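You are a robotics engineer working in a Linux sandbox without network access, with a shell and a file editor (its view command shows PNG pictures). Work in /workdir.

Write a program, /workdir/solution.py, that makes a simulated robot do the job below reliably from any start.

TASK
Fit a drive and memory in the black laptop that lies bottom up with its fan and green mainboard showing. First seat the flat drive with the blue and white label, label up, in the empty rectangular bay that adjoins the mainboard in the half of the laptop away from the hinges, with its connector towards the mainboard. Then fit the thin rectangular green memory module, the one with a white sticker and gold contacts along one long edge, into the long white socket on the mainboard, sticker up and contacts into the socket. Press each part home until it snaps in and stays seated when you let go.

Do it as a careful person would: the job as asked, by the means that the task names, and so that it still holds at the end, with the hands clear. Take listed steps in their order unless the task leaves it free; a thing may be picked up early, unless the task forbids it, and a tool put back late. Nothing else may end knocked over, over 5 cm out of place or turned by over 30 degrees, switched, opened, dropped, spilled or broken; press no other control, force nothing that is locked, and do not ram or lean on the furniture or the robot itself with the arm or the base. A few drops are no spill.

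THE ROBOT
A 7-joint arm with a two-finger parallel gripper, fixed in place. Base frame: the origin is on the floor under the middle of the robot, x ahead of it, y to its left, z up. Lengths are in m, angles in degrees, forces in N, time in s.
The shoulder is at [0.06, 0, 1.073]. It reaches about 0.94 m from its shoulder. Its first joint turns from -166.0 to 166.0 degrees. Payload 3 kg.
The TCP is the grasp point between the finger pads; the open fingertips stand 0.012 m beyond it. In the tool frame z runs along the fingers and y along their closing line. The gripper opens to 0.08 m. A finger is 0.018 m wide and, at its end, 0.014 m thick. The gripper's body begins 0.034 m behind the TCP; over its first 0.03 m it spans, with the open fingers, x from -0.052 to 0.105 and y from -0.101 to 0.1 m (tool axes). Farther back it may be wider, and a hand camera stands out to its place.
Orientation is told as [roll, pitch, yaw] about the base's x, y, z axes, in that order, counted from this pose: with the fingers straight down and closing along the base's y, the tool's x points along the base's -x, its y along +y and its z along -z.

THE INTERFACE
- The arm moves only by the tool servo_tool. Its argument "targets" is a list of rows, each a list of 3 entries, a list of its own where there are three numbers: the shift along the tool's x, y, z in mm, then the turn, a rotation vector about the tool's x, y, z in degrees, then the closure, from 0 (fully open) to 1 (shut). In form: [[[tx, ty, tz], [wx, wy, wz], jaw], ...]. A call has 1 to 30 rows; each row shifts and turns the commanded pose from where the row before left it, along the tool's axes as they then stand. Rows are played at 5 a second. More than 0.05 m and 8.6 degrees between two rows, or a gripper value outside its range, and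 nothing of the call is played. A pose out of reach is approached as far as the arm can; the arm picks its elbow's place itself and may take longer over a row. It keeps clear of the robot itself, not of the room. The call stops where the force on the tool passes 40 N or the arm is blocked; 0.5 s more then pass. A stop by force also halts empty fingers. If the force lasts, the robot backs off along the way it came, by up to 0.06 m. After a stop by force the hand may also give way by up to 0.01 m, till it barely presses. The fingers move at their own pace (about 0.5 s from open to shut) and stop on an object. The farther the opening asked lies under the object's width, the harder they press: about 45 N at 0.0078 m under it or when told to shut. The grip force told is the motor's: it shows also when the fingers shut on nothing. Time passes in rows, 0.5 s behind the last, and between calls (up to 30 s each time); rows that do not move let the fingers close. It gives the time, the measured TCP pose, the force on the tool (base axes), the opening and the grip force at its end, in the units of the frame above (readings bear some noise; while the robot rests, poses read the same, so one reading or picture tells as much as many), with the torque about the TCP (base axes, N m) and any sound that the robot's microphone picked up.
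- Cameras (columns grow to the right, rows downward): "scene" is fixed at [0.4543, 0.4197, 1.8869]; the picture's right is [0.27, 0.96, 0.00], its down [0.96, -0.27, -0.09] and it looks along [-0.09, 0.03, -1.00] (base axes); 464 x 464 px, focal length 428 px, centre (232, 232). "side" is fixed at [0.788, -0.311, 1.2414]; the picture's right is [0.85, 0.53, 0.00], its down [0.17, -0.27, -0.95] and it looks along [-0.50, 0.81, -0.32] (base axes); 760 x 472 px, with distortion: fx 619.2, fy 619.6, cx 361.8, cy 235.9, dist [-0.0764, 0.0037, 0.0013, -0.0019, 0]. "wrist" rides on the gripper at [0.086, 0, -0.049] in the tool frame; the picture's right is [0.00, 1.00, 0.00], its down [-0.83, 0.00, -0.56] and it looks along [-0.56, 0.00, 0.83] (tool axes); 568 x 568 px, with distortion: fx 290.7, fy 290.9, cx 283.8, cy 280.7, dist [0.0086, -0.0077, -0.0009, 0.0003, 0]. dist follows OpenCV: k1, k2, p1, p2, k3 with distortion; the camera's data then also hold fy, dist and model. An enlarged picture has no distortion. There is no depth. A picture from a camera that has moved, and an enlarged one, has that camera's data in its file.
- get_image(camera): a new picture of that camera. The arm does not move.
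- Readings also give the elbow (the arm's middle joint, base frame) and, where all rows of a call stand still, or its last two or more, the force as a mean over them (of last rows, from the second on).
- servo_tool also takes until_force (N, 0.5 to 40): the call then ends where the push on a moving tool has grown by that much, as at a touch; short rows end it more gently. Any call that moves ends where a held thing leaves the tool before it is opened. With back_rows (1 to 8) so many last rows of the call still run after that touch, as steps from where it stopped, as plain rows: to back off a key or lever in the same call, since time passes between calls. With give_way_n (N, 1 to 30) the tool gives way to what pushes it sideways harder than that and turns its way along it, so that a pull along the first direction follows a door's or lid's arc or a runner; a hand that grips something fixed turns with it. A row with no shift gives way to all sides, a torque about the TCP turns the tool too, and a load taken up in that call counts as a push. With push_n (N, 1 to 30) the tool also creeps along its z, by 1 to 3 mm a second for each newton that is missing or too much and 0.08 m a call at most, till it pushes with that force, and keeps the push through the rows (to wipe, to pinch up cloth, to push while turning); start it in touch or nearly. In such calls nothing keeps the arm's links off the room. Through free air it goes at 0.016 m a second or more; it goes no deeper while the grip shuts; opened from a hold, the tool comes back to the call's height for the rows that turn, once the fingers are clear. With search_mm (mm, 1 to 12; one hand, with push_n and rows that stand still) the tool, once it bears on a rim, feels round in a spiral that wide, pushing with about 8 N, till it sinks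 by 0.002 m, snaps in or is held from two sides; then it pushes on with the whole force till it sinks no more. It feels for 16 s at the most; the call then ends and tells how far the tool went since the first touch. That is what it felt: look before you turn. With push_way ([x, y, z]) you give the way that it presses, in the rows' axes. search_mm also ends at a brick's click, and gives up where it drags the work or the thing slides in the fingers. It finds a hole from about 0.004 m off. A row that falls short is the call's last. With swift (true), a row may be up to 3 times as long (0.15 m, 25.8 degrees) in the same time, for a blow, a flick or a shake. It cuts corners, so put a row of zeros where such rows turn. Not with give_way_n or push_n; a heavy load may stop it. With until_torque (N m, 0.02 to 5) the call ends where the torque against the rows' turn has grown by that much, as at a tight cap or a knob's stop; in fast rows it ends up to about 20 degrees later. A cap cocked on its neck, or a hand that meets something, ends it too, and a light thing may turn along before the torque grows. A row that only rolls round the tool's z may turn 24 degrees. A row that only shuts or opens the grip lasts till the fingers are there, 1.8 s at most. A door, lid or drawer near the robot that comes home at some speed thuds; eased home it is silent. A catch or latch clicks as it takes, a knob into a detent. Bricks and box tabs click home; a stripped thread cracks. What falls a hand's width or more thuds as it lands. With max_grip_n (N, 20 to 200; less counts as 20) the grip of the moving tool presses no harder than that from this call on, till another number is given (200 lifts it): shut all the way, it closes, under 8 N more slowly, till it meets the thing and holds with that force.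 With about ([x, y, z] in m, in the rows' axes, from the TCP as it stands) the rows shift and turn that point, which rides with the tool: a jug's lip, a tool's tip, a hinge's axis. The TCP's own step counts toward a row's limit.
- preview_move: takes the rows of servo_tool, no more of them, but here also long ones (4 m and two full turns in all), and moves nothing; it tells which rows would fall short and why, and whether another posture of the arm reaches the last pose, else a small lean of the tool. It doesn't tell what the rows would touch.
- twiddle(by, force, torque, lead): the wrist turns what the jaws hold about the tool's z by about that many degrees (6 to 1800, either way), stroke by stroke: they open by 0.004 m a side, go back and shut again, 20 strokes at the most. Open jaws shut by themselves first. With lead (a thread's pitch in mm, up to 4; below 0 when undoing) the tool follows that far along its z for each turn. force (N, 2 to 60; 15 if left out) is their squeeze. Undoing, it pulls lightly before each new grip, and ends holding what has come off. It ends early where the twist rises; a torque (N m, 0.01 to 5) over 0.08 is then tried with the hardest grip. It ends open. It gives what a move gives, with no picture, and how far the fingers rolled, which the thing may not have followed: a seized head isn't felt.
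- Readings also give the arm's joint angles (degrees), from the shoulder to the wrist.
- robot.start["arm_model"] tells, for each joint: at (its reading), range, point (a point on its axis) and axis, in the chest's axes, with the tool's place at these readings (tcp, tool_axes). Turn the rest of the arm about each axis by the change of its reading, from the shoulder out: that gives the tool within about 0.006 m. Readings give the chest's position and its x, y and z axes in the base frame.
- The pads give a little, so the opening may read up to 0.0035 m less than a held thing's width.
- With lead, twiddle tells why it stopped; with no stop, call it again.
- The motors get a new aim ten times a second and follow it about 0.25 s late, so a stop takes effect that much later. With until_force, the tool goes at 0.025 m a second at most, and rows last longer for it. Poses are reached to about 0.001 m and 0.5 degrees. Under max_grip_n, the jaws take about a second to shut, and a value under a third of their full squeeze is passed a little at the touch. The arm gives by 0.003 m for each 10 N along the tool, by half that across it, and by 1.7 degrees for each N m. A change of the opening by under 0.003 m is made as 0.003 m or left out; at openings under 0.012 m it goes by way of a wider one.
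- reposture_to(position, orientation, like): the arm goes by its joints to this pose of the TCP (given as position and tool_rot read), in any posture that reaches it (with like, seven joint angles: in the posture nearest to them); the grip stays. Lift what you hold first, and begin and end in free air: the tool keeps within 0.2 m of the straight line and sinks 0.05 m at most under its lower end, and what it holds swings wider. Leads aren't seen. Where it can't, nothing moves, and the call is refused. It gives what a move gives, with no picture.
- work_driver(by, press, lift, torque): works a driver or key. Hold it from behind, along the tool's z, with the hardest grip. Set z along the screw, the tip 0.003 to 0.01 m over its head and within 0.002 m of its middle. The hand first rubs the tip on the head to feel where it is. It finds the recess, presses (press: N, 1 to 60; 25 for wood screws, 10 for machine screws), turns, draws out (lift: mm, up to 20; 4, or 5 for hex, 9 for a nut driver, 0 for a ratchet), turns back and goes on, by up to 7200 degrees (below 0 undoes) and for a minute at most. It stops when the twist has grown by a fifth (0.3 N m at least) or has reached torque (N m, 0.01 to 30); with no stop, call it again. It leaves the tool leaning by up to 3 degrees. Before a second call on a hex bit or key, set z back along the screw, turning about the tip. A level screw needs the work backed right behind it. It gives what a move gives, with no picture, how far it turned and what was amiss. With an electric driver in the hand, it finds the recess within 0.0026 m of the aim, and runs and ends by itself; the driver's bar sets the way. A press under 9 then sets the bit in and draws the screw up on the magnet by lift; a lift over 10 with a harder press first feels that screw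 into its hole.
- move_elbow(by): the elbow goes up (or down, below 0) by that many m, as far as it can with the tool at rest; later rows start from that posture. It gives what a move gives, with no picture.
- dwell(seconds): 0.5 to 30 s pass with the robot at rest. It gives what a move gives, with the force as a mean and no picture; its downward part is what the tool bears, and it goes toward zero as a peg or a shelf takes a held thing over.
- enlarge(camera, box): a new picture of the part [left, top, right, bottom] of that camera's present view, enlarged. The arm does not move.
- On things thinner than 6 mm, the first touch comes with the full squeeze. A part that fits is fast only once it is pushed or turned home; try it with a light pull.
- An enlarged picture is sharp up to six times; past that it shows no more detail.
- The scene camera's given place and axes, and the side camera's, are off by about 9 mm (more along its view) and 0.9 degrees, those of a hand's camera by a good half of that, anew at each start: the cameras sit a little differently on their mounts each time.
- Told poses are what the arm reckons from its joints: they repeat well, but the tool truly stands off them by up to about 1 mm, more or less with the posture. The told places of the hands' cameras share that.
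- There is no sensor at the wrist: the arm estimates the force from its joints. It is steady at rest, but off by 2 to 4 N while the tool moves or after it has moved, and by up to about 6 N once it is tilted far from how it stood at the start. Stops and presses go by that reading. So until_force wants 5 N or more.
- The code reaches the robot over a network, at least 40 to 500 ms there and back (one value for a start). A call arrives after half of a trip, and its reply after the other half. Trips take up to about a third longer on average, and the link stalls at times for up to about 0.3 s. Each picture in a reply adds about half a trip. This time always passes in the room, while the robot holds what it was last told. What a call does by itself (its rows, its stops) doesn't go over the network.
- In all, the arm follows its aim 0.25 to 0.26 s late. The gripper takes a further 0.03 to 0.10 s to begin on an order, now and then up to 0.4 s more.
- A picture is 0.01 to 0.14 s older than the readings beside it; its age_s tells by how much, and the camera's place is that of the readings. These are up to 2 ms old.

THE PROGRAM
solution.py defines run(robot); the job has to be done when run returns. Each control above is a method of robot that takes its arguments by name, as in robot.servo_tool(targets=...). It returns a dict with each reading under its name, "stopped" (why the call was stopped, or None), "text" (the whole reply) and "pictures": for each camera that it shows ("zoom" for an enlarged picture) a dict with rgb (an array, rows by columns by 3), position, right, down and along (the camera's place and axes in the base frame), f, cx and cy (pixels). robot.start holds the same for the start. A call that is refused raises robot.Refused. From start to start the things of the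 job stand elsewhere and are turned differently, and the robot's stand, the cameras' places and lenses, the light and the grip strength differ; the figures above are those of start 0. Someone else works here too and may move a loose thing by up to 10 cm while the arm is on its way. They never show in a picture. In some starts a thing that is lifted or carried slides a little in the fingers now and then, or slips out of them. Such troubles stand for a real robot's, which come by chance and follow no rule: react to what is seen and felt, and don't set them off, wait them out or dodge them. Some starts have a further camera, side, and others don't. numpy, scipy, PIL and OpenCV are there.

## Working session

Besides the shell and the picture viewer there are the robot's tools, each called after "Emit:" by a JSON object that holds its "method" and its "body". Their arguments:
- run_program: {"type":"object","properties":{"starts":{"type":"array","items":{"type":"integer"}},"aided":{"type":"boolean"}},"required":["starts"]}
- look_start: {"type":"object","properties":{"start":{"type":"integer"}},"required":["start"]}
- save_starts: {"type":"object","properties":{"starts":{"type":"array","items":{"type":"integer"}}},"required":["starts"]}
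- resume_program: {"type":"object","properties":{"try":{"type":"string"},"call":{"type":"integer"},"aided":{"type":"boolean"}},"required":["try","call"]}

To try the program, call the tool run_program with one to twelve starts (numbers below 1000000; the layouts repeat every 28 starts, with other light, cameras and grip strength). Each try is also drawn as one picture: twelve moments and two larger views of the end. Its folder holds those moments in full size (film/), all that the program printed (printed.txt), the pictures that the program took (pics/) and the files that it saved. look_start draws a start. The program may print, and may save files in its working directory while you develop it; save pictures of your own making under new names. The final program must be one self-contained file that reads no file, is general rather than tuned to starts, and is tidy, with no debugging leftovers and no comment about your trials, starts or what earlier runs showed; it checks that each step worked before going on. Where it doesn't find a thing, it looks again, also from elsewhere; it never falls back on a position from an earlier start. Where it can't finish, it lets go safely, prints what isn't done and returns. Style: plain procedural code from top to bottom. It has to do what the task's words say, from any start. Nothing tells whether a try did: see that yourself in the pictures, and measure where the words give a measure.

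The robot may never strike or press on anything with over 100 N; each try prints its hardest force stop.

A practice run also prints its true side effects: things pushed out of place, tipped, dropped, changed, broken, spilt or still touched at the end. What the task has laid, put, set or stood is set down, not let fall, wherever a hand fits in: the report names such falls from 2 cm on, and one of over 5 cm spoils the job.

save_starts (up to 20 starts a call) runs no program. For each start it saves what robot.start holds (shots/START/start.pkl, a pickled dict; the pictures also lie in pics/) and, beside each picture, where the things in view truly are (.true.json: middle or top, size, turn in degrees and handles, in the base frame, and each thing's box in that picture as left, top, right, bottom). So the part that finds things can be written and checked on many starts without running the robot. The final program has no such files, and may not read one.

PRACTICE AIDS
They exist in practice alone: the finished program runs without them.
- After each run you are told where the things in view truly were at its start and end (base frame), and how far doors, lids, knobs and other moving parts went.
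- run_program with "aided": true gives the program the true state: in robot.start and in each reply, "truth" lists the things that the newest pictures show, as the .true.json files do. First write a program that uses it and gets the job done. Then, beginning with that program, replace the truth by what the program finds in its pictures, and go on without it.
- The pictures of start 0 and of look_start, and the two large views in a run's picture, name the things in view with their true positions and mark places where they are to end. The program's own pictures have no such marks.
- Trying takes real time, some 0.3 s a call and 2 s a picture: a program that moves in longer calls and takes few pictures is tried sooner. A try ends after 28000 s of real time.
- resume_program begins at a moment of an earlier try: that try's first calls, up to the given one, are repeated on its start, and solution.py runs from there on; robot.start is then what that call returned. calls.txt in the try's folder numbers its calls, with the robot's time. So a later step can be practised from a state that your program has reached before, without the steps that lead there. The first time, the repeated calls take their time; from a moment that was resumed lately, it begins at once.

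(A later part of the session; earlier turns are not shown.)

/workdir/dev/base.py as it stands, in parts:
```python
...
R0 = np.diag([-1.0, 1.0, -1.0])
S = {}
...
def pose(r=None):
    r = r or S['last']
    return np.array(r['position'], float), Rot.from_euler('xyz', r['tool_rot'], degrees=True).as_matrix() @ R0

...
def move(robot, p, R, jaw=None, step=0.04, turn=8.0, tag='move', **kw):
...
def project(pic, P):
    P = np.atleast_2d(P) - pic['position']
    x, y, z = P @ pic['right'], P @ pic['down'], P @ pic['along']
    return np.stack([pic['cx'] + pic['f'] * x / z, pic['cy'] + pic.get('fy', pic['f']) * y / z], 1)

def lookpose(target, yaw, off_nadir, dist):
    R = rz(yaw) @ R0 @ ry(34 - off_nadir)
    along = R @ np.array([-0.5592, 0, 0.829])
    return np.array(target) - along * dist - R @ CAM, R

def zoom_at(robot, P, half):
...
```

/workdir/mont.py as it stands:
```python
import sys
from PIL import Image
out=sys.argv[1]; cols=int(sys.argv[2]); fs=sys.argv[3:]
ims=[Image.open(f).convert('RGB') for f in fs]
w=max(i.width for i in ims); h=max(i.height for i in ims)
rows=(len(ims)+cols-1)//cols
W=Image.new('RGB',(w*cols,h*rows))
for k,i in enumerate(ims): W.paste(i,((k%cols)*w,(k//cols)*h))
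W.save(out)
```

View /workdir/pics/a.png

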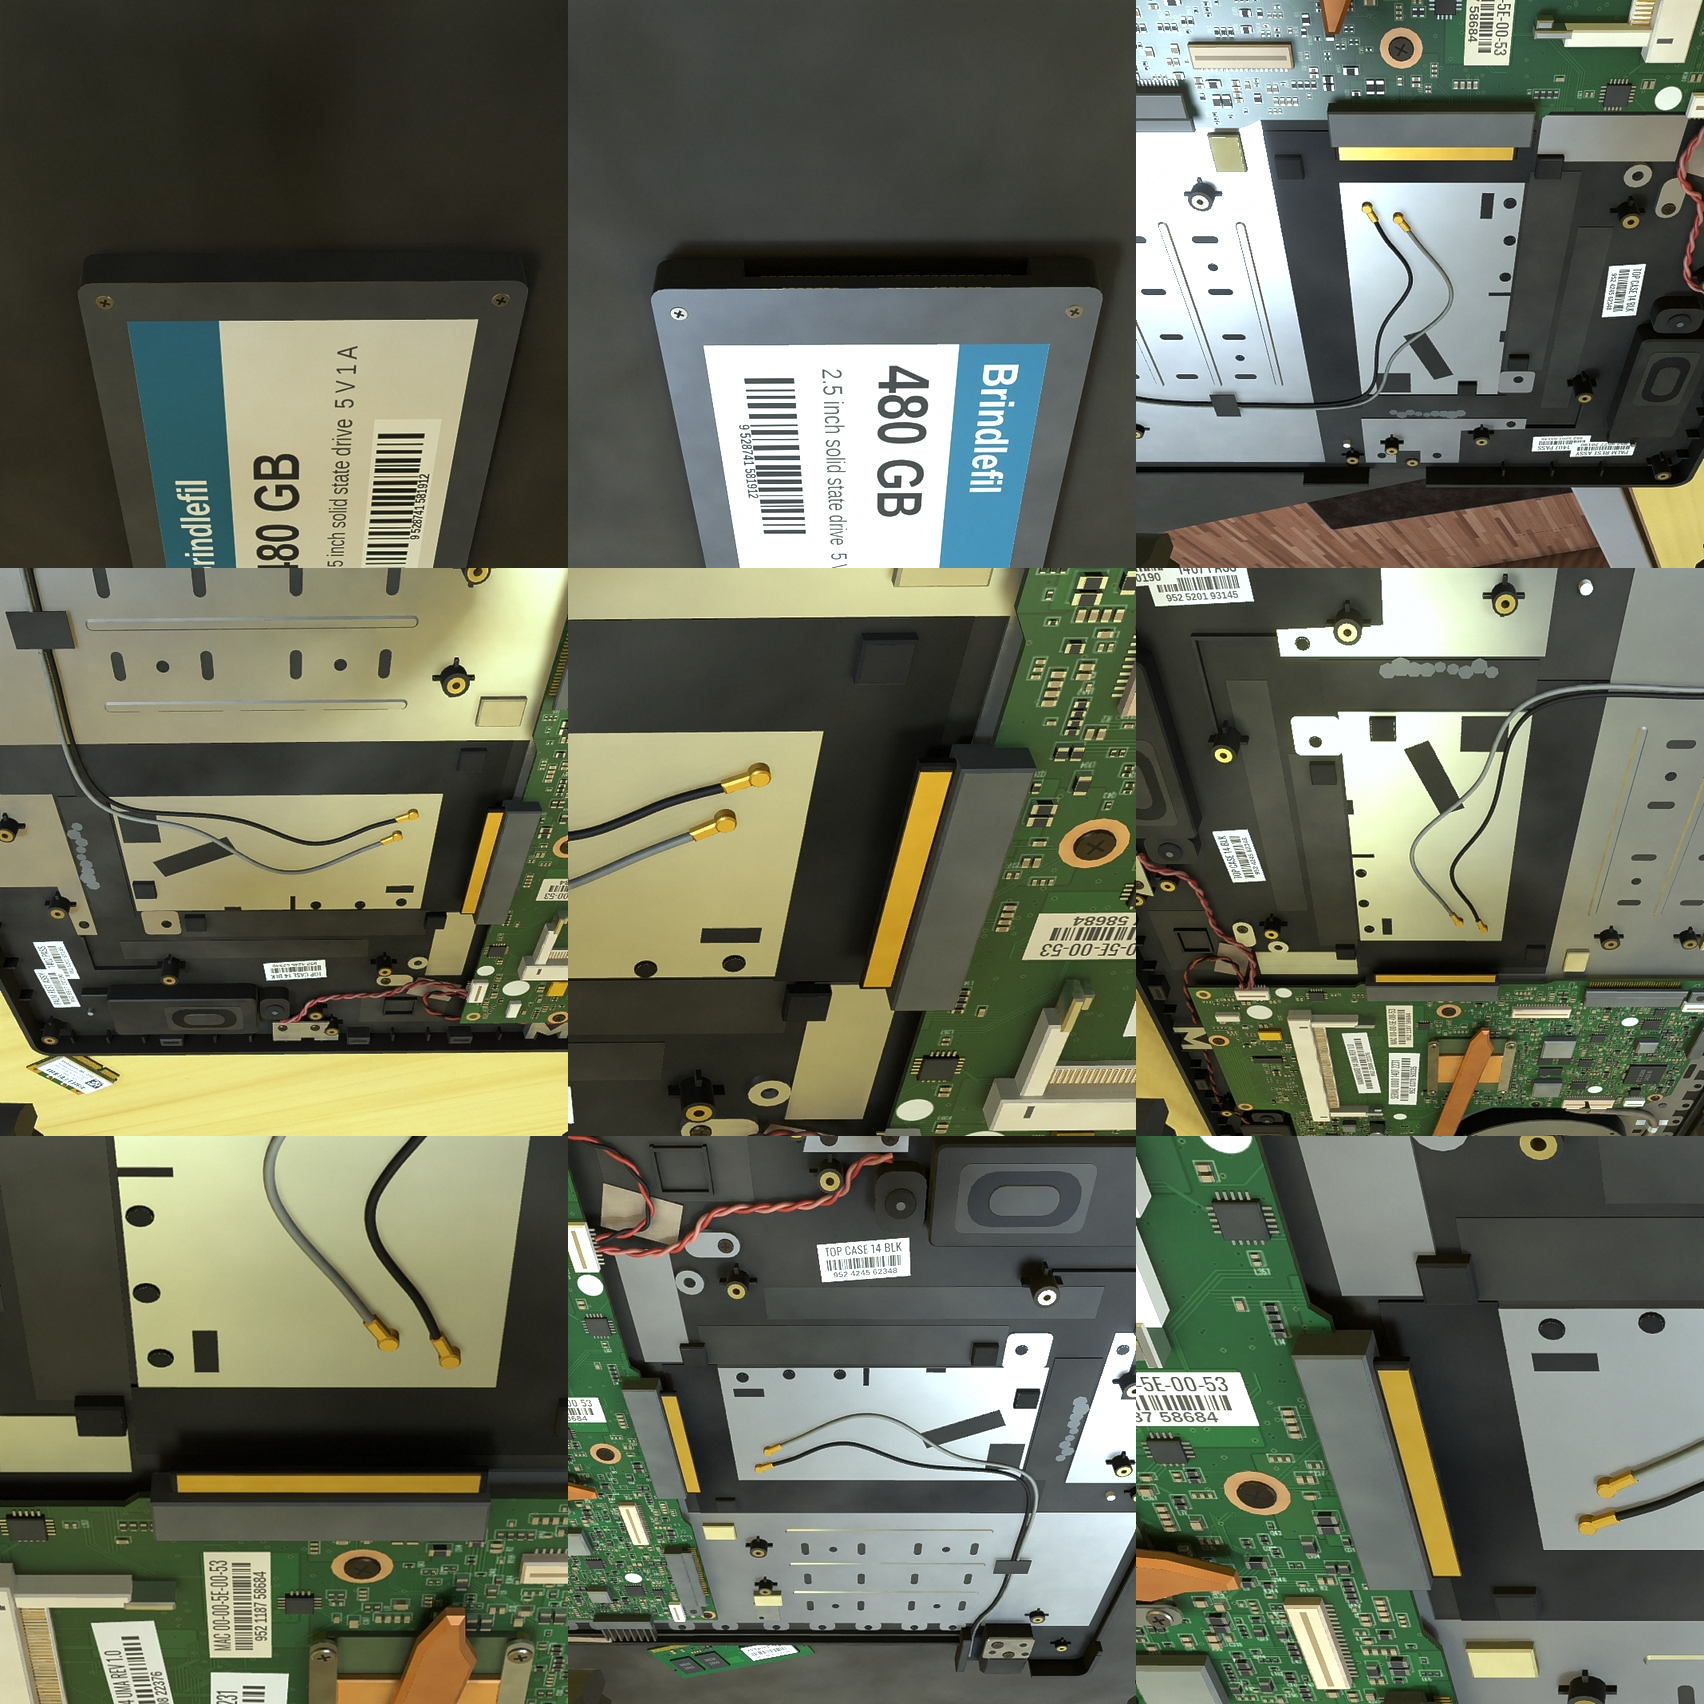

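View /workdir/pics/b.png

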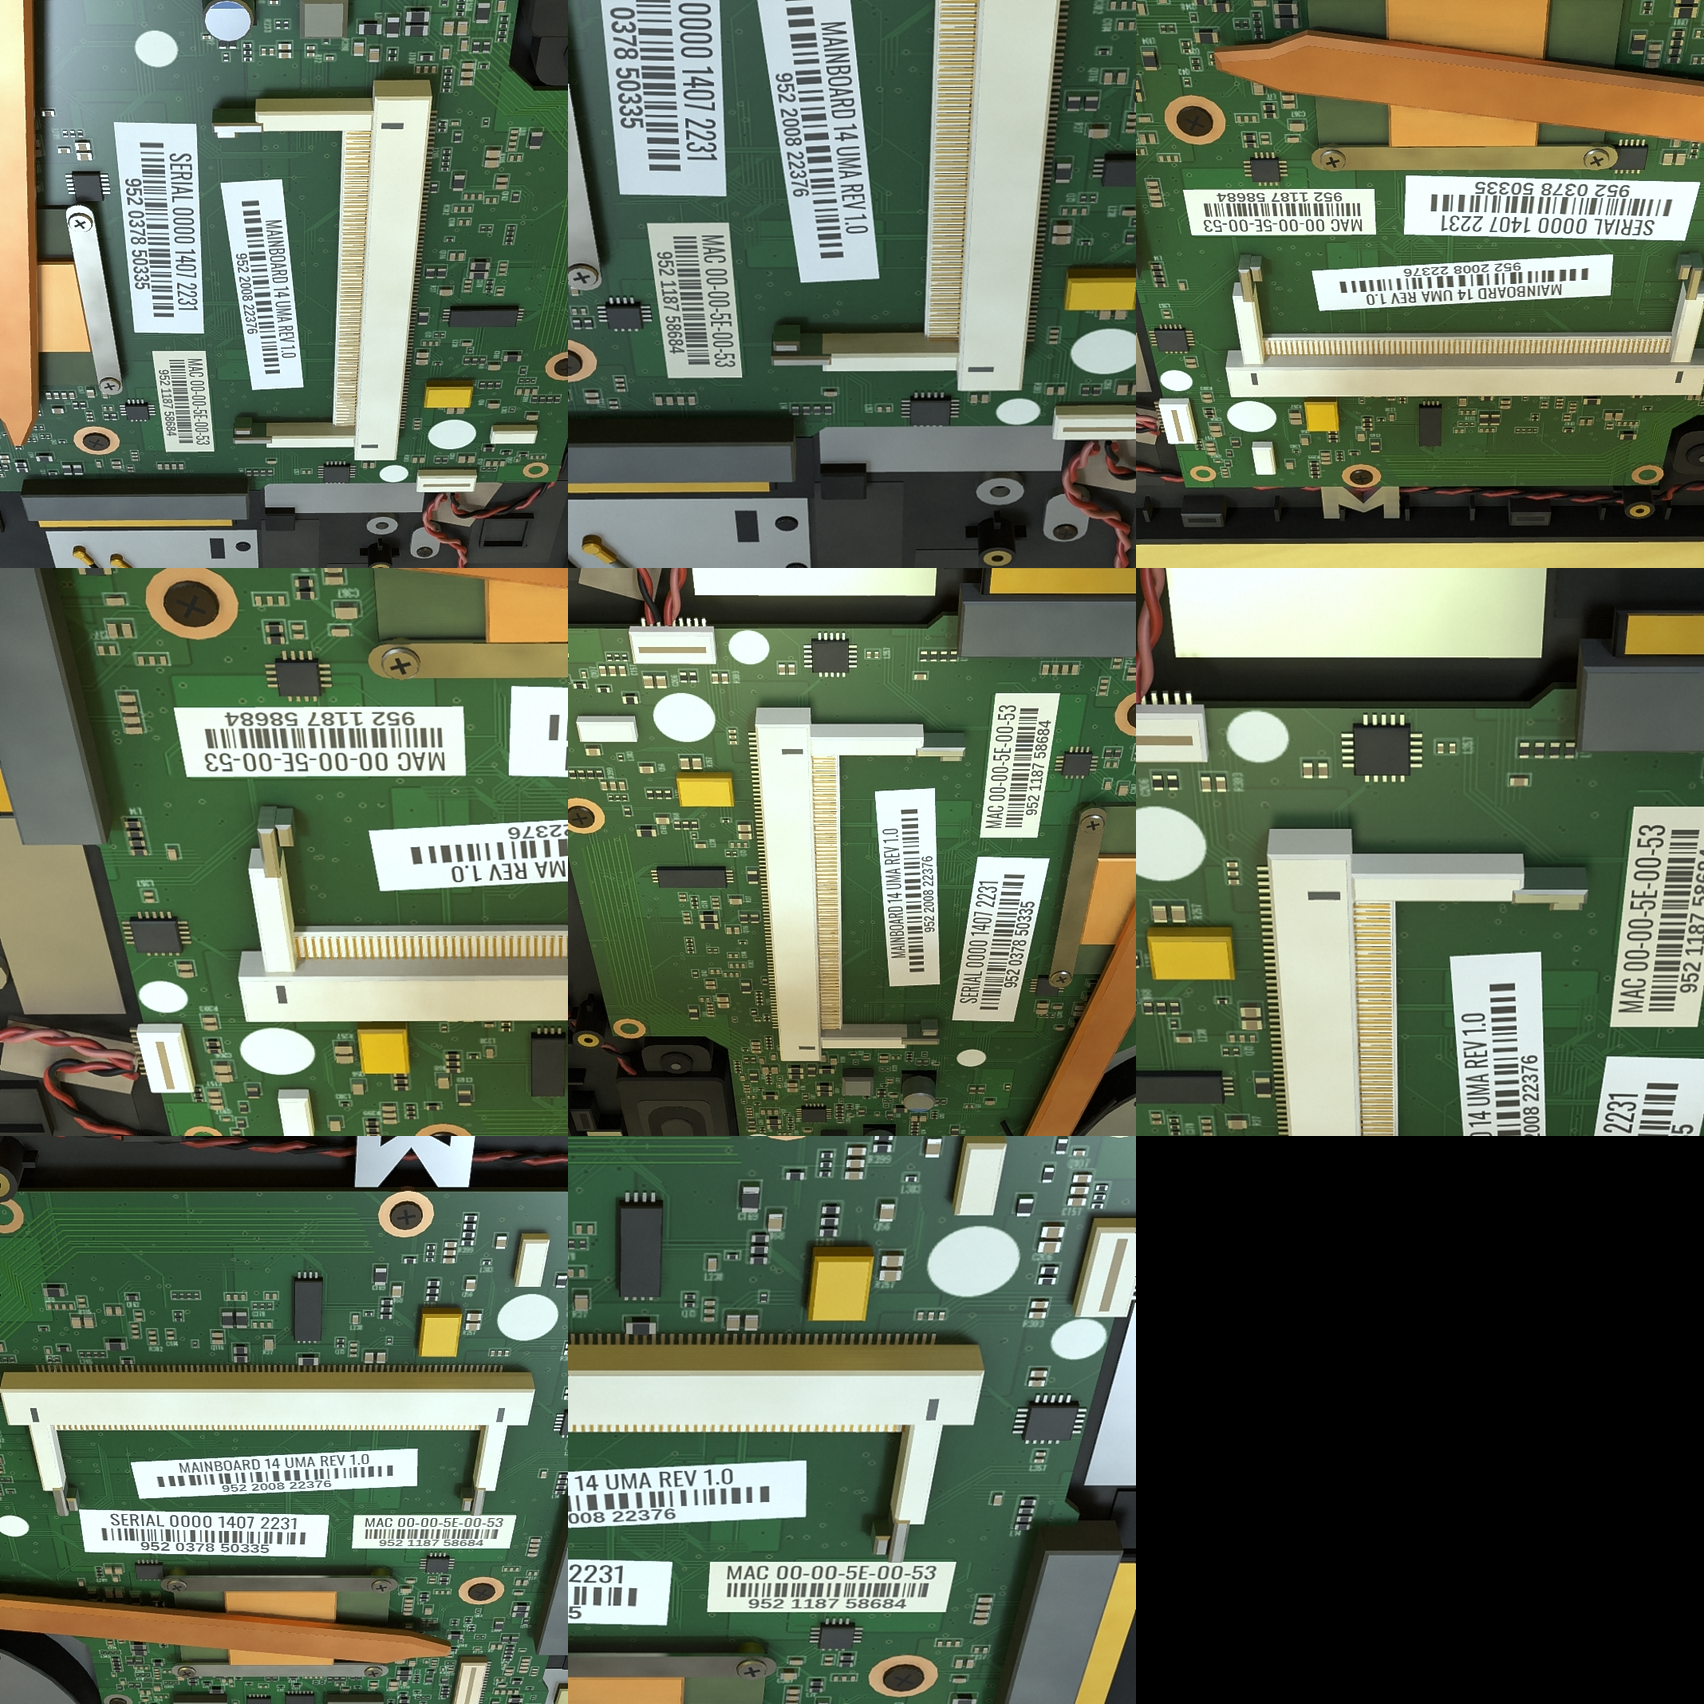

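```bash
cd /workdir && cat > dev/recon.py <<'E'
import numpy as np, cv2, json, glob, pickle, sys
from scipy.spatial.transform import Rotation as Rot
from scipy.optimize import least_squares
from scipy.sparse import lil_matrix
def rz(d): return Rot.from_euler('z', d, degrees=True).as_matrix()
def load(f, L=np.zeros(3), yaw=0):
    j = json.load(open(f.replace('.png', '.json')))
    R = np.array([j['right'], j['down'], j['along']]).T
    R = Rot.from_matrix(rz(-yaw) @ R).as_matrix()
    return dict(name=f, rgb=cv2.imread(f)[..., ::-1].copy(), R=R, c=rz(-yaw) @ (np.array(j['position']) - L) * 1000, f=j['f'], cx=j['cx'], cy=j['cy'])
def proj(c, P):
    q = (np.atleast_2d(P) - c['c']) @ c['R']
    return np.stack([c['cx'] + c['f'] * q[:, 0] / q[:, 2], c['cy'] + c['f'] * q[:, 1] / q[:, 2]], 1)
def back(c, uv, z):
    uv = np.atleast_2d(uv).astype(float)
    d = np.c_[(uv[:, 0] - c['cx']) / c['f'], (uv[:, 1] - c['cy']) / c['f'], np.ones(len(uv))] @ c['R'].T
    return c['c'] + d * ((z - c['c'][2]) / d[:, 2])[:, None]
def ortho(c, x0, x1, y0, y1, z, s):
    X, Y = np.meshgrid(np.arange(x0, x1, 1 / s), np.arange(y1, y0, -1 / s))
    uv = proj(c, np.c_[X.ravel(), Y.ravel(), np.full(X.size, z)]).astype(np.float32).reshape(*X.shape, 2)
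    return cv2.remap(c['rgb'], uv[..., 0], uv[..., 1], cv2.INTER_CUBIC)
def tri(obs):
    A = np.zeros((3, 3)); b = np.zeros(3)
    for c, uv in obs:
        d = c['R'] @ [(uv[0] - c['cx']) / c['f'], (uv[1] - c['cy']) / c['f'], 1]; d /= np.linalg.norm(d)
        M = np.eye(3) - np.outer(d, d); A += M; b += M @ c['c']
    P = np.linalg.solve(A + 1e-9*np.eye(3), b)
    return P, max(np.linalg.norm(proj(c, P)[0] - uv) for c, uv in obs)
if __name__ == '__main__':
    cams = [load(f, np.array([0.393, 0.42, 0.8]), -67) for f in sorted(glob.glob('runs/004_start7/pics/*zoom.png'))[2:]]
    sift = cv2.SIFT_create(contrastThreshold=0.02); s = 6
    K = []
    for c in cams:
        o = ortho(c, -110, 170, -90, 120, 14, s)
        g = cv2.cvtColor(o, cv2.COLOR_RGB2GRAY)
        k, d = sift.detectAndCompute(g, cv2.erode((g > 0).astype(np.uint8), np.ones((15, 15))))
        xy = np.array([[-110 + (p.pt[0]-.25) / s, 120 - (p.pt[1]-.25) / s, 14] for p in k])
        K.append((xy, d))
    pairs = []
    for i in range(len(cams)):
        for j in range(i):
            if i // 2 == j // 2: continue
            m = cv2.BFMatcher().knnMatch(K[i][1], K[j][1], k=2)
            m = [a for a, b in m if a.distance < 0.7 * b.distance and np.linalg.norm(K[i][0][a.queryIdx] - K[j][0][a.trainIdx]) < 25]
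            if len(m) < 12: continue
            A = K[i][0][[a.queryIdx for a in m]]; B = K[j][0][[a.trainIdx for a in m]]
            H, inl = cv2.estimateAffinePartial2D(A[:, :2].copy(), B[:, :2].copy(), ransacReprojThreshold=8)
            inl = inl.ravel() > 0
            pairs.append((i, j, proj(cams[i], A[inl]), proj(cams[j], B[inl])))
    print(len(pairs), sum(len(p[2]) for p in pairs))
    n = len(cams) // 2
    def make(x):
        out = []
        for k, c in enumerate(cams):
            e = x[6 + 6 * (k // 2):12 + 6 * (k // 2)]
            out.append(dict(c, R=c['R'] @ Rot.from_rotvec((x[3:6] + e[3:]) / 1000).as_matrix(), c=c['c'] + c['R'] @ x[:3] + e[:3], f=c['f'] * (1 + x[-1] / 1000)))
        return out
    def rays(c, uv):
        d = np.c_[(uv[:, 0] - c['cx']) / c['f'], (uv[:, 1] - c['cy']) / c['f'], np.ones(len(uv))] @ c['R'].T
        return d / np.linalg.norm(d, axis=1)[:, None]
    def res(x):
        cs = make(x); r = []
        for i, j, a, b in pairs:
            da, db = rays(cs[i], a), rays(cs[j], b)
            nn = np.cross(da, db); nn /= np.linalg.norm(nn, axis=1)[:, None]
            r.append(nn @ (cs[i]['c'] - cs[j]['c']) / 0.1)
        e = x[6:-1].reshape(-1, 6)
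        return np.concatenate(r + [(e[:, :3] / 0.5).ravel(), (e[:, 3:] / 1.5).ravel(), [x[-1] / 10]])
    x = np.zeros(7 + 6 * n)
    x = least_squares(res, x, loss='soft_l1', f_scale=3).x
    x = least_squares(res, x, loss='cauchy', f_scale=1).x
    r = res(x); print('median mm', np.median(abs(r)) * 0.1, np.round(x[:6], 2), x[-1]); print(np.round(x[6:-1].reshape(-1, 6), 2))
    cs = make(x)
    P = []
    for i, j, a, b in pairs:
        for u, v in zip(a, b):
            p, e = tri([(cs[i], u), (cs[j], v)])
            if e < 0.5: P.append(p)
    P = np.array(P); pickle.dump((cs, P), open('dev/recon7.pkl', 'wb'))
    h, e = np.histogram(P[:, 2], np.arange(5, 25, 0.25)); print([(float(a), int(b)) for a, b in zip(e, h) if b > 10])
E
time python3 dev/recon.py
```

```text
110 12162
median mm 0.0074414609114265805 [-207.83   80.87  146.96 -582.08  802.26 -133.58] 1.7958825199614752
[[-6.7820e+01  4.1690e+02  8.0000e-02 -4.0000e-02  3.0000e-02  3.0000e-02]
 [ 3.8040e+01  3.8479e+02  1.7600e+00  1.2000e-01 -9.0000e-02 -1.0000e-02]
 [-2.4237e+02  1.7539e+02  2.2000e-01  6.0000e-02  6.0000e-02 -4.0000e-02]
 [-1.3623e+02  1.4403e+02 -5.8000e-01 -1.1949e+02  3.4000e-01 -4.0000e-02]
 [-0.0000e+00  0.0000e+00 -1.6000e-01 -2.0000e-02 -8.0000e-02  6.0000e-02]
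 [ 1.0696e+02 -3.0420e+01 -1.3000e-01 -4.8248e+02  1.2000e-01 -8.0000e-02]
 [ 1.7421e+02  2.4213e+02 -1.4000e-01 -1.3000e-01 -8.0000e-02  7.0000e-02]
 [ 2.7960e+02  2.1096e+02  4.0000e-01  5.0000e-02 -2.9000e-01  1.0000e-02]]
[]
real	1m15.227s
user	1m40.941s
sys	0m2.403s
```

```bash
cd /workdir && python3 - <<'E'
s=open('dev/recon.py').read()
s=s.replace("r.append(nn @ (cs[i]['c'] - cs[j]['c']) / 0.1)","q = nn @ (cs[i]['c'] - cs[j]['c']) / SC[0]; r.append(0.3*np.sign(q)*np.sqrt(np.log1p(q*q)))")
s=s.replace("x = least_squares(res, x, loss='soft_l1', f_scale=3).x\n    x = least_squares(res, x, loss='cauchy', f_scale=1).x","for sc in (5,1,0.3,0.1):\n        SC=[sc]; x = least_squares(res, x, max_nfev=30).x")
open('dev/recon.py','w').write(s)
E
time python3 dev/recon.py
```

```text
110 12162
median mm 0.010117471106326277 [ -2.39 -25.79  17.08   4.5   -0.06   1.59] 0.054413748001844196
[[-0.16 -0.07 -0.18  0.28  0.32 -0.29]
 [ 0.05 -0.16 -0.33  0.17 -0.48  0.08]
 [-0.26  0.24 -0.19  0.08  0.07 -0.46]
 [ 0.24  0.01 -0.12 -0.32 -0.11  0.43]
 [ 0.05 -0.08  0.06 -0.58  0.4   0.45]
 [-0.01 -0.05  0.22  0.68  0.16  0.08]
 [-0.09  0.05  0.18  0.24 -0.44 -0.09]
 [ 0.18  0.05  0.35 -0.56  0.08 -0.19]]
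[]
real	0m29.293s
user	0m38.899s
sys	0m2.689s
```

```bash
cd /workdir && cat > dev/v1.py <<'E'
import sys; sys.path.insert(0,'dev')
from recon import *
cs,P=pickle.load(open('dev/recon7.pkl','rb'))
z0=np.median(P[:,2]); print(z0)
for c in cs: c['c']=c['c']-[0,0,z0-14]
P[:,2]-=z0-14
h, e = np.histogram(P[:, 2], np.arange(5, 25, 0.2)); print([(round(float(a),1), int(b)) for a, b in zip(e, h) if b > 10])
m=abs(P[:,2]-14)<0.5
print(np.linalg.lstsq(np.c_[P[m,:2],np.ones(m.sum())],P[m,2],rcond=None)[0])
pickle.dump(cs,open('dev/cams7.pkl','wb'))
def T(name,*o):
    p,e=tri([(cs[i],np.array([u%568,v%568],float)) for i,u,v in o]); print(name,np.round(p,2),round(e,1))
# cams idx: 0,1 bay yaw-67; 2,3 socket; 4,5; 6,7; 8,9; 10,11; 12,13; 14,15
T('body top +x front',(3,962,390),(7,244,980),(11,1352,858),(15,975,1423))
T('body top +x back',(3,1021,390),(7,245,1020),(11,1267,859),(15,984,1371))
T('body foot +x front',(7,239,952),(11,1352,829))
T('arm top end outer',(3,831,371),(7,250,868),(11,1524,877),(15,922,1525))
T('arm top root inner',(7,296,970),(11,1353,899),(15,906,1425))
T('arm top root outer',(7,262,970),(11,1352,876),(15,941,1425))
T('ledge top front corner',(7,297,937),(11,1396,903),(3,924,336))
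T('clip block top',(3,786,347),(7,286,833),(11,1563,902),(15,882,1545))
T('clip blade top end',(3,773,363),(7,267,823),(11,1587,892),(15,895,1560))
T('plug black',(5,758,775),(9,450,1358),(13,1588,1524))
T('gold tongue +y tip',(5,863,987),(9,177,1476),(13,1375,1371))
T('gold tongue -y tip',(5,918,771),(9,479,1476),(13,1461,1577))
T('gold tongue +y tip',(5,863,987),(9,177,1476),(13,1411,1371))
T('sata body top -y front',(5,957,772),(9,491,1505),(13,1431,1590))
T('sata body top +y front',(5,889,1010),(9,153,1505),(13,1371,1355))
T('sata body top +y back',(5,950,1009),(9,156,1540),(13,1293,1355))
T('plate corner -y -x',(5,823,731),(9,496,1386),(13,1542,1550))
T('plate corner +y -x',(5,774,976),(9,138,1386),(13,1498,1308))
T('pad +y top',(5,805,1008),(9,101,1423),(13,1448,1283))
T('pad -y top',(5,887,662),(13,1516,1609),(0,1290,169))
E
python3 dev/v1.py
```

```text
-16.80430122160282
[(10.2, 32), (10.4, 117), (10.6, 239), (10.8, 143), (11.0, 17), (11.4, 21), (13.6, 18), (13.8, 4691), (14.0, 5049), (14.2, 80), (14.4, 38), (14.6, 18), (15.8, 11), (17.0, 19), (18.2, 20), (18.4, 34)]
[1.73402396e-03 6.96406589e-04 1.40061130e+01]
body top +x front [ 3.27 64.96 18.25] 5.4
body top +x back [ 3.45 72.17 18.22] 2.9
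body foot +x front [ 3.79 64.56 14.6 ] 0.1
arm top end outer [ 0.46 49.04 17.39] 6.3
arm top root inner [-2.79 64.35 17.34] 4.8
arm top root outer [ 0.67 64.33 17.6 ] 2.8
ledge top front corner [-3.55 60.61 15.93] 4.1
clip block top [-3.37 44.62 16.57] 3.0
clip blade top end [-1.65 42.76 17.25] 4.6
plug black [44.3   8.06 11.43] 1.2
gold tongue +y tip [25.25 41.62 16.14] 18.1
gold tongue -y tip [27.19  3.37 16.5 ] 1.6
gold tongue +y tip [27.21 41.19 16.59] 1.9
sata body top -y front [23.24  2.02 17.99] 1.9
sata body top +y front [23.33 44.5  17.87] 4.3
sata body top +y back [14.79 44.6  17.7 ] 2.0
plate corner -y -x [37.37  1.88 10.59] 1.5
plate corner +y -x [37.42 45.82 10.58] 0.6
pad +y top [32.59 50.75 12.3 ] 1.9
pad -y top [32.36 -8.99 12.28] 1.7
```

```bash
cd /workdir && cat dev/base.py > solution.py; cat >> solution.py <<'E'

def zoom_fixed(robot, cam, P, half):
    pic = robot.start['pictures'][cam]
    u, v = project(pic, P)[0]
    h = pic['f'] * half / ((np.array(P) - pic['position']) @ pic['along'])
    return robot.enlarge(camera=cam, box=[int(u - h), int(v - h), int(u + h), int(v + h)])

def run(robot):
    S['last'] = robot.start; S['jaw'] = 0
    L = np.array([0.393, 0.42, 0.814]); yaw = -67
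    W = lambda x, y, z=0: L + rz(yaw) @ [x, y, z]
    D = np.array([0.113, 0.566, 0.803]); M = np.array([0.283, 0.354, 0.801])
    move(robot, *lookpose(D, 45, 5, 0.17))
    zoom_at(robot, D, 0.06)
    move(robot, *lookpose(M, 45, 5, 0.16))
    zoom_at(robot, M, 0.042)
    move(robot, *lookpose(W(-0.034, 0.055), 23, 0, 0.15))
    zoom_at(robot, W(-0.034, 0.055), 0.05)
    zoom_at(robot, W(-0.034, 0.055), 0.11)
    for x in (-0.003, -0.068):
        move(robot, *lookpose(W(x, 0.055), 23, 0, 0.135))
        zoom_at(robot, W(x, 0.055), 0.01)
        zoom_at(robot, W(x, 0.055), 0.06)
    move(robot, *lookpose(W(0.03, 0.022), 23, 0, 0.15))
    zoom_at(robot, W(0.03, 0.022), 0.045)
    zoom_at(robot, W(0.03, 0.022), 0.11)
    move(robot, *lookpose(W(0.1, 0.04), 23, 0, 0.15))
    zoom_at(robot, W(0.1, 0.04), 0.045)
    zoom_at(robot, W(0.1, 0.04), 0.085)
    move(robot, *lookpose(W(0, 0), 23, 0, 0.33))
    zoom_at(robot, W(0, 0), 0.18)
    zoom_at(robot, W(0, 0.02), 0.1)
    move(robot, *lookpose(W(-0.034, 0.055, 0.03), 23, 34, 0.16))
    move(robot, *lookpose(W(-0.034, 0.06), 23, 62, 0.2))
    zoom_at(robot, W(-0.02, 0.06), 0.02)
    zoom_at(robot, W(-0.034, 0.055), 0.06)
    move(robot, *lookpose(M + [0, 0, 0.05], -45, 34, 0.2))
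    move(robot, *lookpose(M, -45, 60, 0.2))
    zoom_at(robot, M, 0.02)
    move(robot, [0.5, 0.1, 1.05], rz(30) @ R0)
    zoom_fixed(robot, 'side', pose()[0], 0.07)
    move(robot, [0.5, 0.1, 1.05], rz(30) @ R0, jaw=1)
    move(robot, [0.5, 0.1, 1.05], rz(-60) @ R0, jaw=1)
    zoom_fixed(robot, 'side', pose()[0], 0.04)
    zoom_at(robot, pose()[0], 0.035)
E
```

```text
(no output)
```

Emit:
{"method": "run_program", "body": {"starts": [7], "aided": true}}

```text
start 7: the program ran to its end; ended at 42 s after 35 calls; force stops 0; side effects: none; picture: runs/005_start7/film.png
truly, at the start (base frame, m): opened laptop middle [0.393, 0.42, 0.814], turned -67.0 degrees; 480 GB drive middle [0.113, 0.566, 0.803], turned -45.0 degrees; cooling fan middle [0.319, 0.51, 0.814], turned to -0.0 degrees (shut 0.0, open 360.0); 8 GB memory module middle [0.283, 0.354, 0.801], turned -45.0 degrees; clock battery middle [0.377, 0.591, 0.819], turned -67.0 degrees; usb board middle [0.303, 0.692, 0.803], turned 174.0 degrees; laptop lid middle [0.401, 0.423, 0.803], turned to -0.0 degrees (shut 0.0, open 135.0); black aerial lead middle [0.432, 0.329, 0.811]; grey aerial lead middle [0.438, 0.329, 0.811]
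truly, at the end (base frame, m): opened laptop middle [0.393, 0.42, 0.814], turned -67.0 degrees; grey aerial lead middle [0.438, 0.329, 0.811]; black aerial lead middle [0.432, 0.329, 0.811]; wireless card middle [0.608, 0.328, 0.801], turned -33.0 degrees; 8 GB memory module middle [0.283, 0.354, 0.801], turned -45.0 degrees; laptop lid middle [0.401, 0.423, 0.803], turned to -0.0 degrees (shut 0.0, open 135.0); red tester screwdriver middle [0.77, 0.363, 0.811], turned -78.0 degrees
truly, parts that move: cooling fan turns from 0 (shut) to 360 (open) degrees: -0 at the start, -0 to -0 on the way, -0 at the end; laptop lid turns from 0 (shut) to 135 (open) degrees: -0 at the start, -0 to -0 on the way, -0 at the end; old laptop lid turns from 0 (shut) to 130 (open) degrees: -0 at the start, -0 to -0 on the way, -0 at the end; right top drawer slides from 0 (shut) to 340 (open) mm: 0 at the start, 0 to 0 on the way, 0 at the end
 -0.02] []
move t 11.1 p [0.4578, 0.5218, 0.8595] rot [-0.2, 34.2, 22.9] F [1.5, -0.1, 1.2] T [0.05, -0.04, 0.04] w 0.0799 0.1 stop None q [47.5, 55.4, 1.2, 62.8, 12.9, 93.3, 22.7]
   err mm [ 0.34  0.57 -0.78] deg [-0.23  0.12  0.01] []
move t 13.5 p [0.4659, 0.4172, 0.8753] rot [0.0, 33.9, 22.8] F [1.0, 1.4, 0.7] T [-0.18, -0.17, 0.17] w 0.0799 0.0 stop None q [44.5, 39.0, -2.9, 89.2, 12.3, 84.5, 14.2]
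   err mm [ 0.52 -0.93  0.02] deg [ 0.04 -0.09 -0.2 ] []
move t 15.6 p [0.5094, 0.3613, 0.876] rot [0.2, 33.9, 23.2] F [1.9, 2.3, 1.4] T [-0.23, -0.01, 0.21] w 0.0799 0.1 stop None q [40.1, 38.8, -4.8, 89.4, 10.0, 85.4, 8.5]
   err mm [0.1  0.57 0.72] deg [ 0.19 -0.03  0.09] []
move t 18.5 p [0.4324, 0.4376, 1.0547] rot [-0.1, 33.7, 23.2] F [1.9, 0.6, 1.0] T [0.05, -0.04, 0.12] w 0.0799 0.1 stop None q [45.2, 26.4, -0.3, 82.6, 12.2, 102.6, 21.0]
   err mm [-1.    0.45 -0.58] deg [ 0.04 -0.31  0.26] []
move t 21.3 p [0.4275, 0.4717, 0.9278] rot [0.1, 0.7, 22.8] F [0.9, -1.2, 4.2] T [0.08, 0.1, -0.16] w 0.0799 0.1 stop None q [52.6, 18.8, -0.6, 115.6, 0.9, 46.1, 28.5]
   err mm [0.35 0.27 0.16] deg [-0.18  0.68 -0.2 ] []
move t 22.9 p [0.3628, 0.444, 0.9044] rot [0.0, -28.7, 23.2] F [-1.3, -1.6, 2.8] T [0.12, 0.03, -0.06] w 0.0799 0.0 stop None q [81.9, 11.1, -29.3, 139.5, -57.1, 10.7, 85.7]
   err mm [-0.67 -0.4  -0.6 ] deg [ 0.27 -0.64  0.2 ] []
move t 26.8 p [0.2651, 0.3728, 0.9681] rot [-0.5, 0.1, -45.4] F [0.4, 0.4, 1.3] T [-0.21, 0.12, -0.09] w 0.0799 0.0 stop None q [84.2, -12.8, -23.5, 148.5, -7.0, 43.9, 111.6]
   err mm [0.37 0.53 0.3 ] deg [-0.28  0.43 -0.4 ] []
move t 30.4 p [0.2308, 0.4066, 0.8949] rot [0.1, -26.1, -45.1] F [0.9, -1.0, 5.2] T [0.19, 0.17, 0.15] w 0.0799 0.1 stop None q [-23.6, -37.4, 100.4, 139.7, 19.0, 48.9, 105.3]
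   err mm [ 0.43 -0.03  0.25] deg [-0.01 -0.13 -0.06] []
move t 34.7 p [0.501, 0.1017, 1.05] rot [0.0, 0.2, 30.1] F [-1.3, 0.4, 1.4] T [-0.09, -0.21, -0.15] w 0.0799 0.0 stop None q [-2.7, -15.3, 15.1, 138.1, 4.7, 56.9, -20.8]
   err mm [1.  1.7 0. ] deg [-0.1   0.17  0.1 ] []
move t 36.6 p [0.5002, 0.1002, 1.0498] rot [0.2, -0.1, 30.1] F [-0.7, 0.7, 2.0] T [-0.07, -0.11, -0.12] w 0.0 26.9 stop None q [-2.7, -15.6, 14.8, 138.4, 5.0, 56.7, -21.2]
   err mm [ 0.2  0.2 -0.2] deg [0.22 0.01 0.1 ] []
move t 40.6 p [0.5005, 0.0998, 1.0496] rot [0.2, -0.2, -60.0] F [-1.7, -0.2, 1.6] T [0.04, -0.2, -0.06] w 0.0 26.3 stop None q [-16.0, -17.1, 27.6, 138.5, 9.3, 56.8, 65.5]
   err mm [ 0.5 -0.2 -0.4] deg [-0.07 -0.27  0.  ] []
```

```bash
cd /workdir/runs/005_start7/pics; F=($(ls *zoom.png)); echo ${F[@]}; python3 /workdir/mont.py /workdir/pics/a.png 3 ${F[4]} ${F[6]} ${F[12]} ${F[14]} ${F[16]} ${F[17]} ${F[18]} ${F[19]} ${F[10]}
```

```text
002_zoom.png 004_zoom.png 007_zoom.png 008_zoom.png 010_zoom.png 011_zoom.png 014_zoom.png 015_zoom.png 017_zoom.png 018_zoom.png 020_zoom.png 021_zoom.png 024_zoom.png 025_zoom.png 029_zoom.png 030_zoom.png 034_zoom.png 036_zoom.png 040_zoom.png 041_zoom.png
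```

View /workdir/pics/a.png

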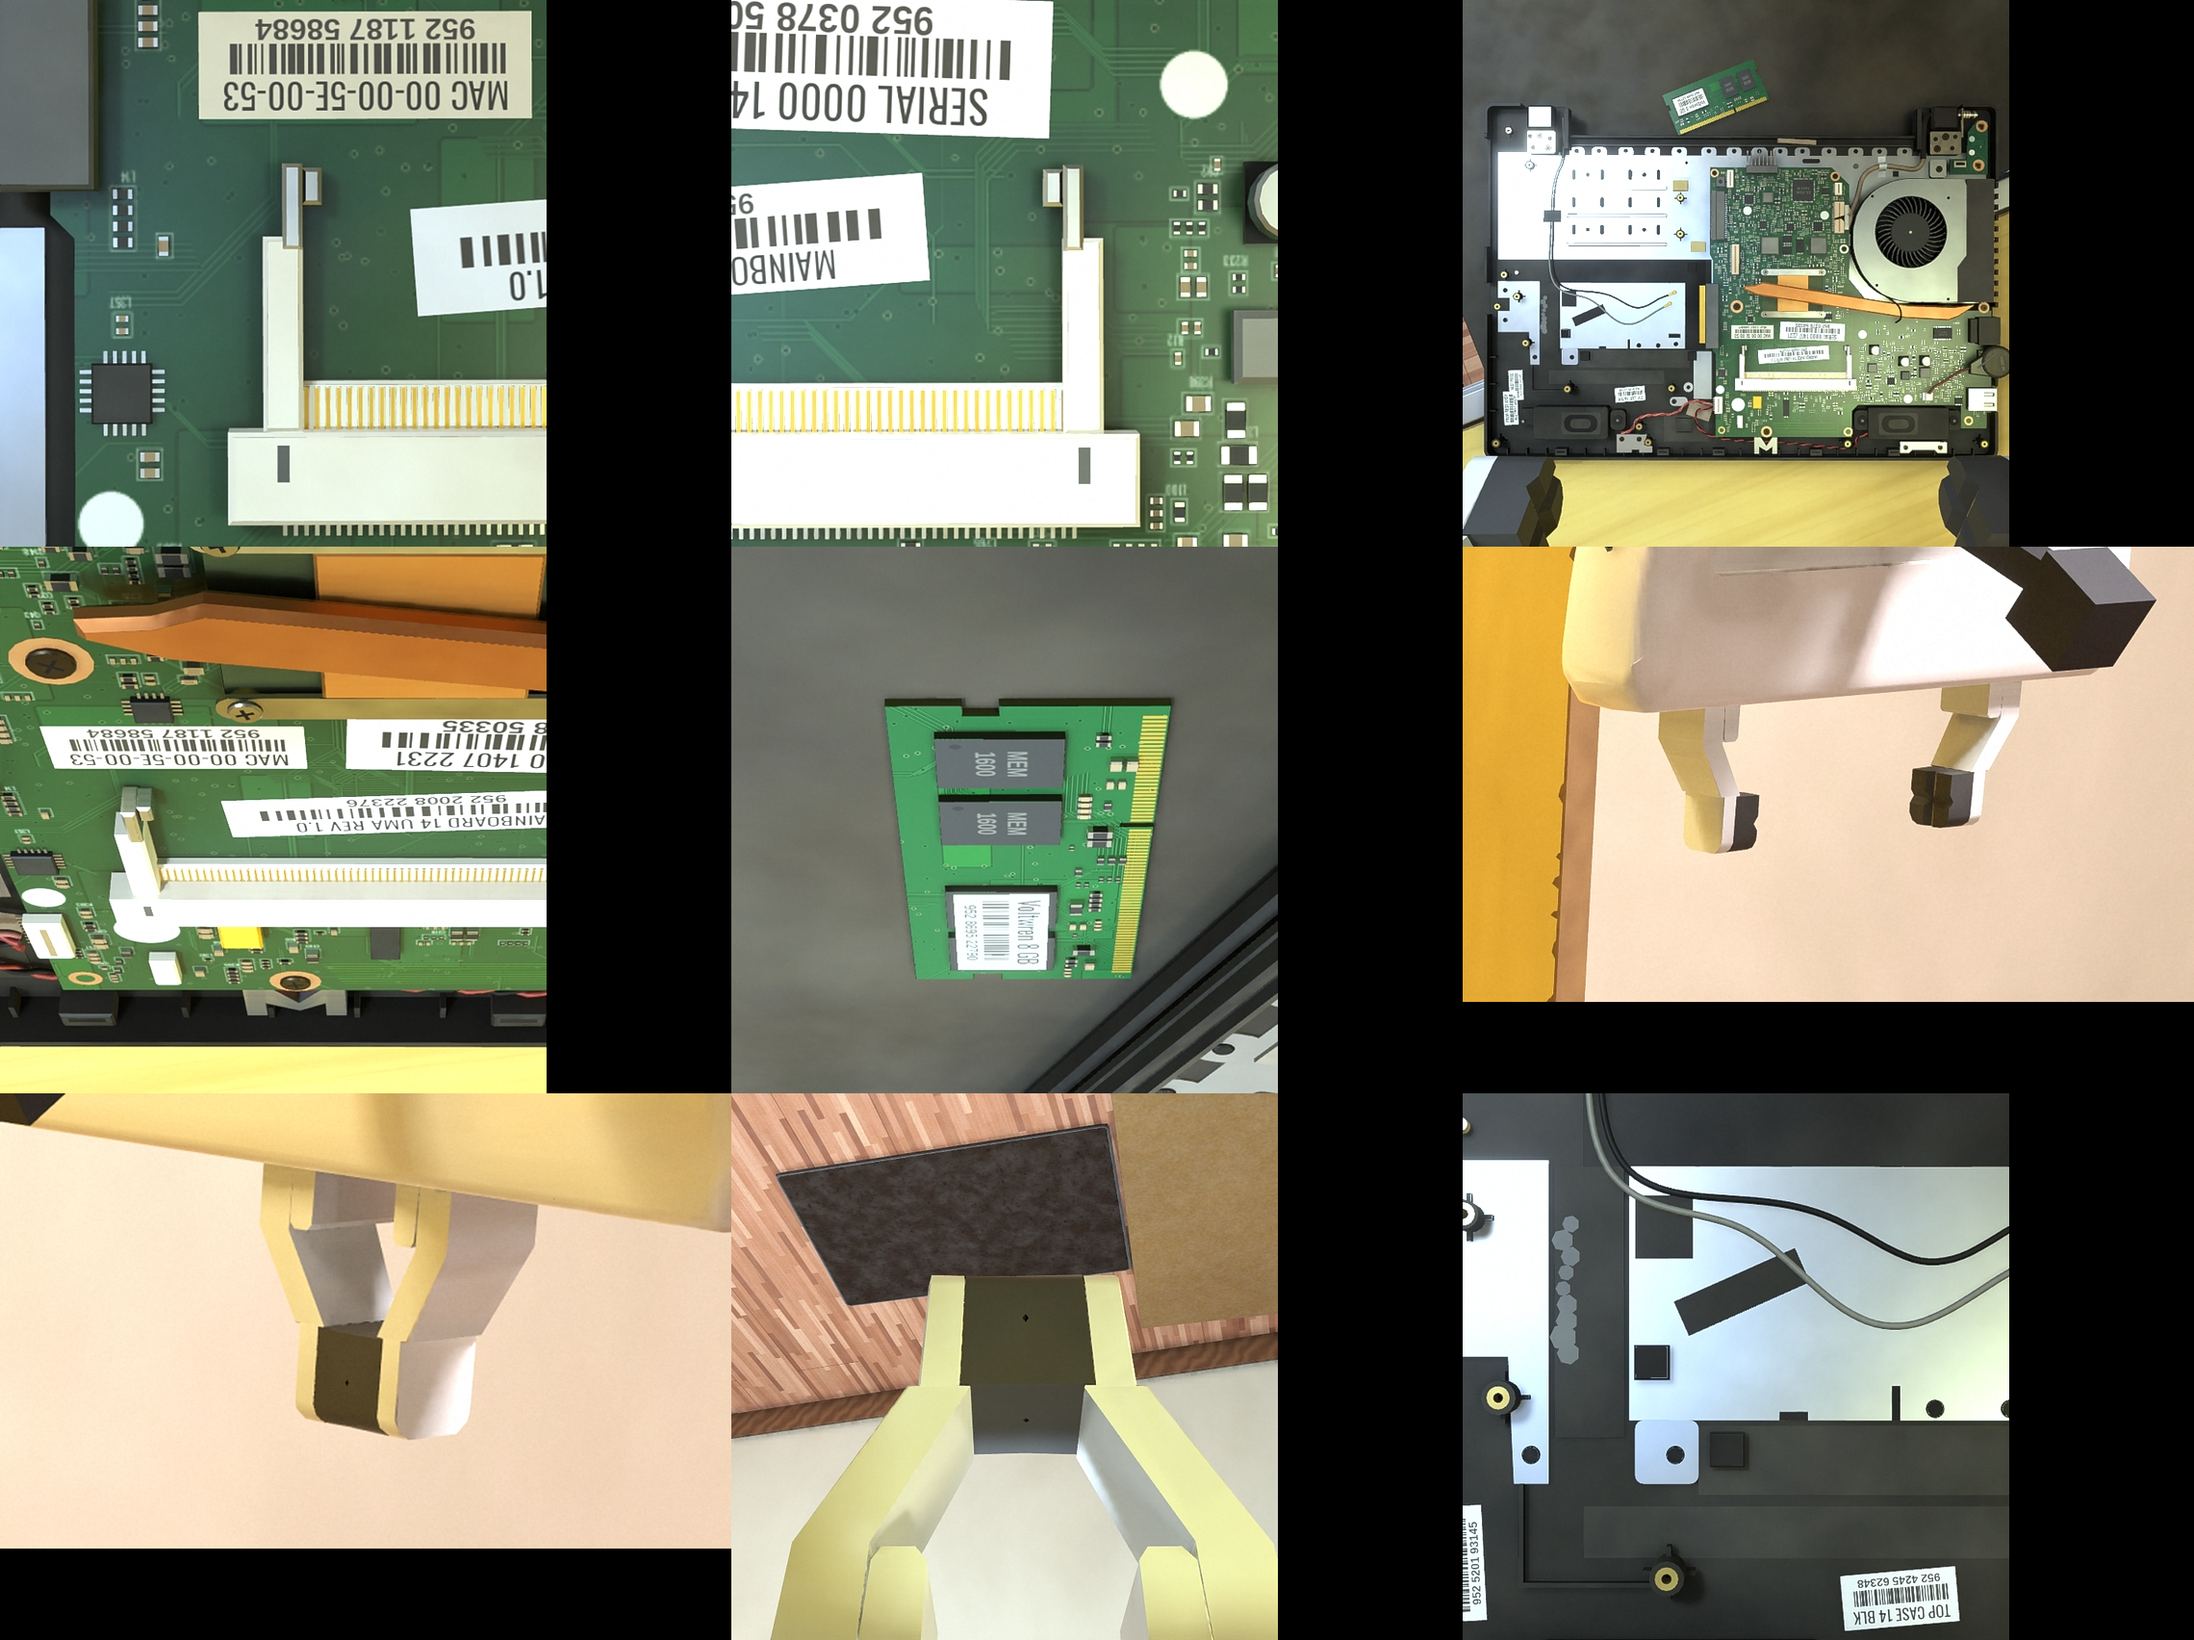

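```bash
cd /workdir && python3 - <<'E'
s=open('dev/recon.py').read()
s=s.replace("sorted(glob.glob('runs/004_start7/pics/*zoom.png'))[2:]]","sorted(glob.glob('runs/004_start7/pics/*zoom.png'))[2:]+sorted(glob.glob('runs/005_start7/pics/*zoom.png'))[2:16]]")
s=s.replace("inl = inl.ravel() > 0","inl = np.random.permutation(np.flatnonzero(inl.ravel() > 0))[:60]").replace("contrastThreshold=0.02","2500,contrastThreshold=0.02")
open('dev/recon.py','w').write(s)
E
time python3 dev/recon.py
```

```text
360 17056
median mm 0.013931691128678756 [-2.79 -4.06 -4.88  3.98  1.92 -0.53] 2.009962054715715
[[-0.13  0.03 -0.2   0.09 -0.12  0.27]
 [ 0.03 -0.22 -0.3   0.59 -0.31  0.1 ]
 [-0.27  0.23 -0.09  0.23  0.23 -0.11]
 [ 0.03 -0.06 -0.17 -0.02 -0.5   0.29]
 [ 0.16  0.07  0.05 -0.65  0.54  0.88]
 [-0.13 -0.2   0.1   0.66  0.71 -0.13]
 [-0.08  0.13  0.29  0.24 -0.6   0.63]
 [ 0.18 -0.14  0.28 -0.66 -0.03  0.09]
 [ 0.09  0.04  0.04  0.29 -0.08 -0.62]
 [ 0.06  0.04  0.19 -0.4  -0.2   0.61]
 [ 0.18  0.06 -0.01 -0.13 -0.05 -0.52]
 [ 0.21  0.06 -0.1  -0.52  0.82 -0.44]
 [-0.32  0.1   0.35 -0.15  0.22 -0.47]
 [ 0.04 -0.2  -0.22  0.01 -0.09 -0.61]
 [-0.04  0.06 -0.2   0.43 -0.54  0.05]]
[(9.5, 11), (9.75, 33), (10.0, 59), (10.25, 424), (10.5, 665), (10.75, 373), (11.0, 63), (11.25, 50), (11.5, 34), (11.75, 23), (12.0, 14), (12.25, 25), (12.5, 14), (12.75, 26), (13.0, 50), (13.25, 95), (13.5, 230), (13.75, 7867), (14.0, 2741), (14.25, 264), (14.5, 137), (14.75, 85), (15.0, 35), (15.25, 26), (15.5, 46), (15.75, 51), (16.0, 40), (16.25, 21), (16.5, 33), (16.75, 35), (17.0, 49), (17.25, 33), (17.5, 23), (17.75, 12), (18.0, 26), (18.25, 61), (18.5, 12)]
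real	1m48.269s
user	2m0.392s
sys	0m3.803s
```

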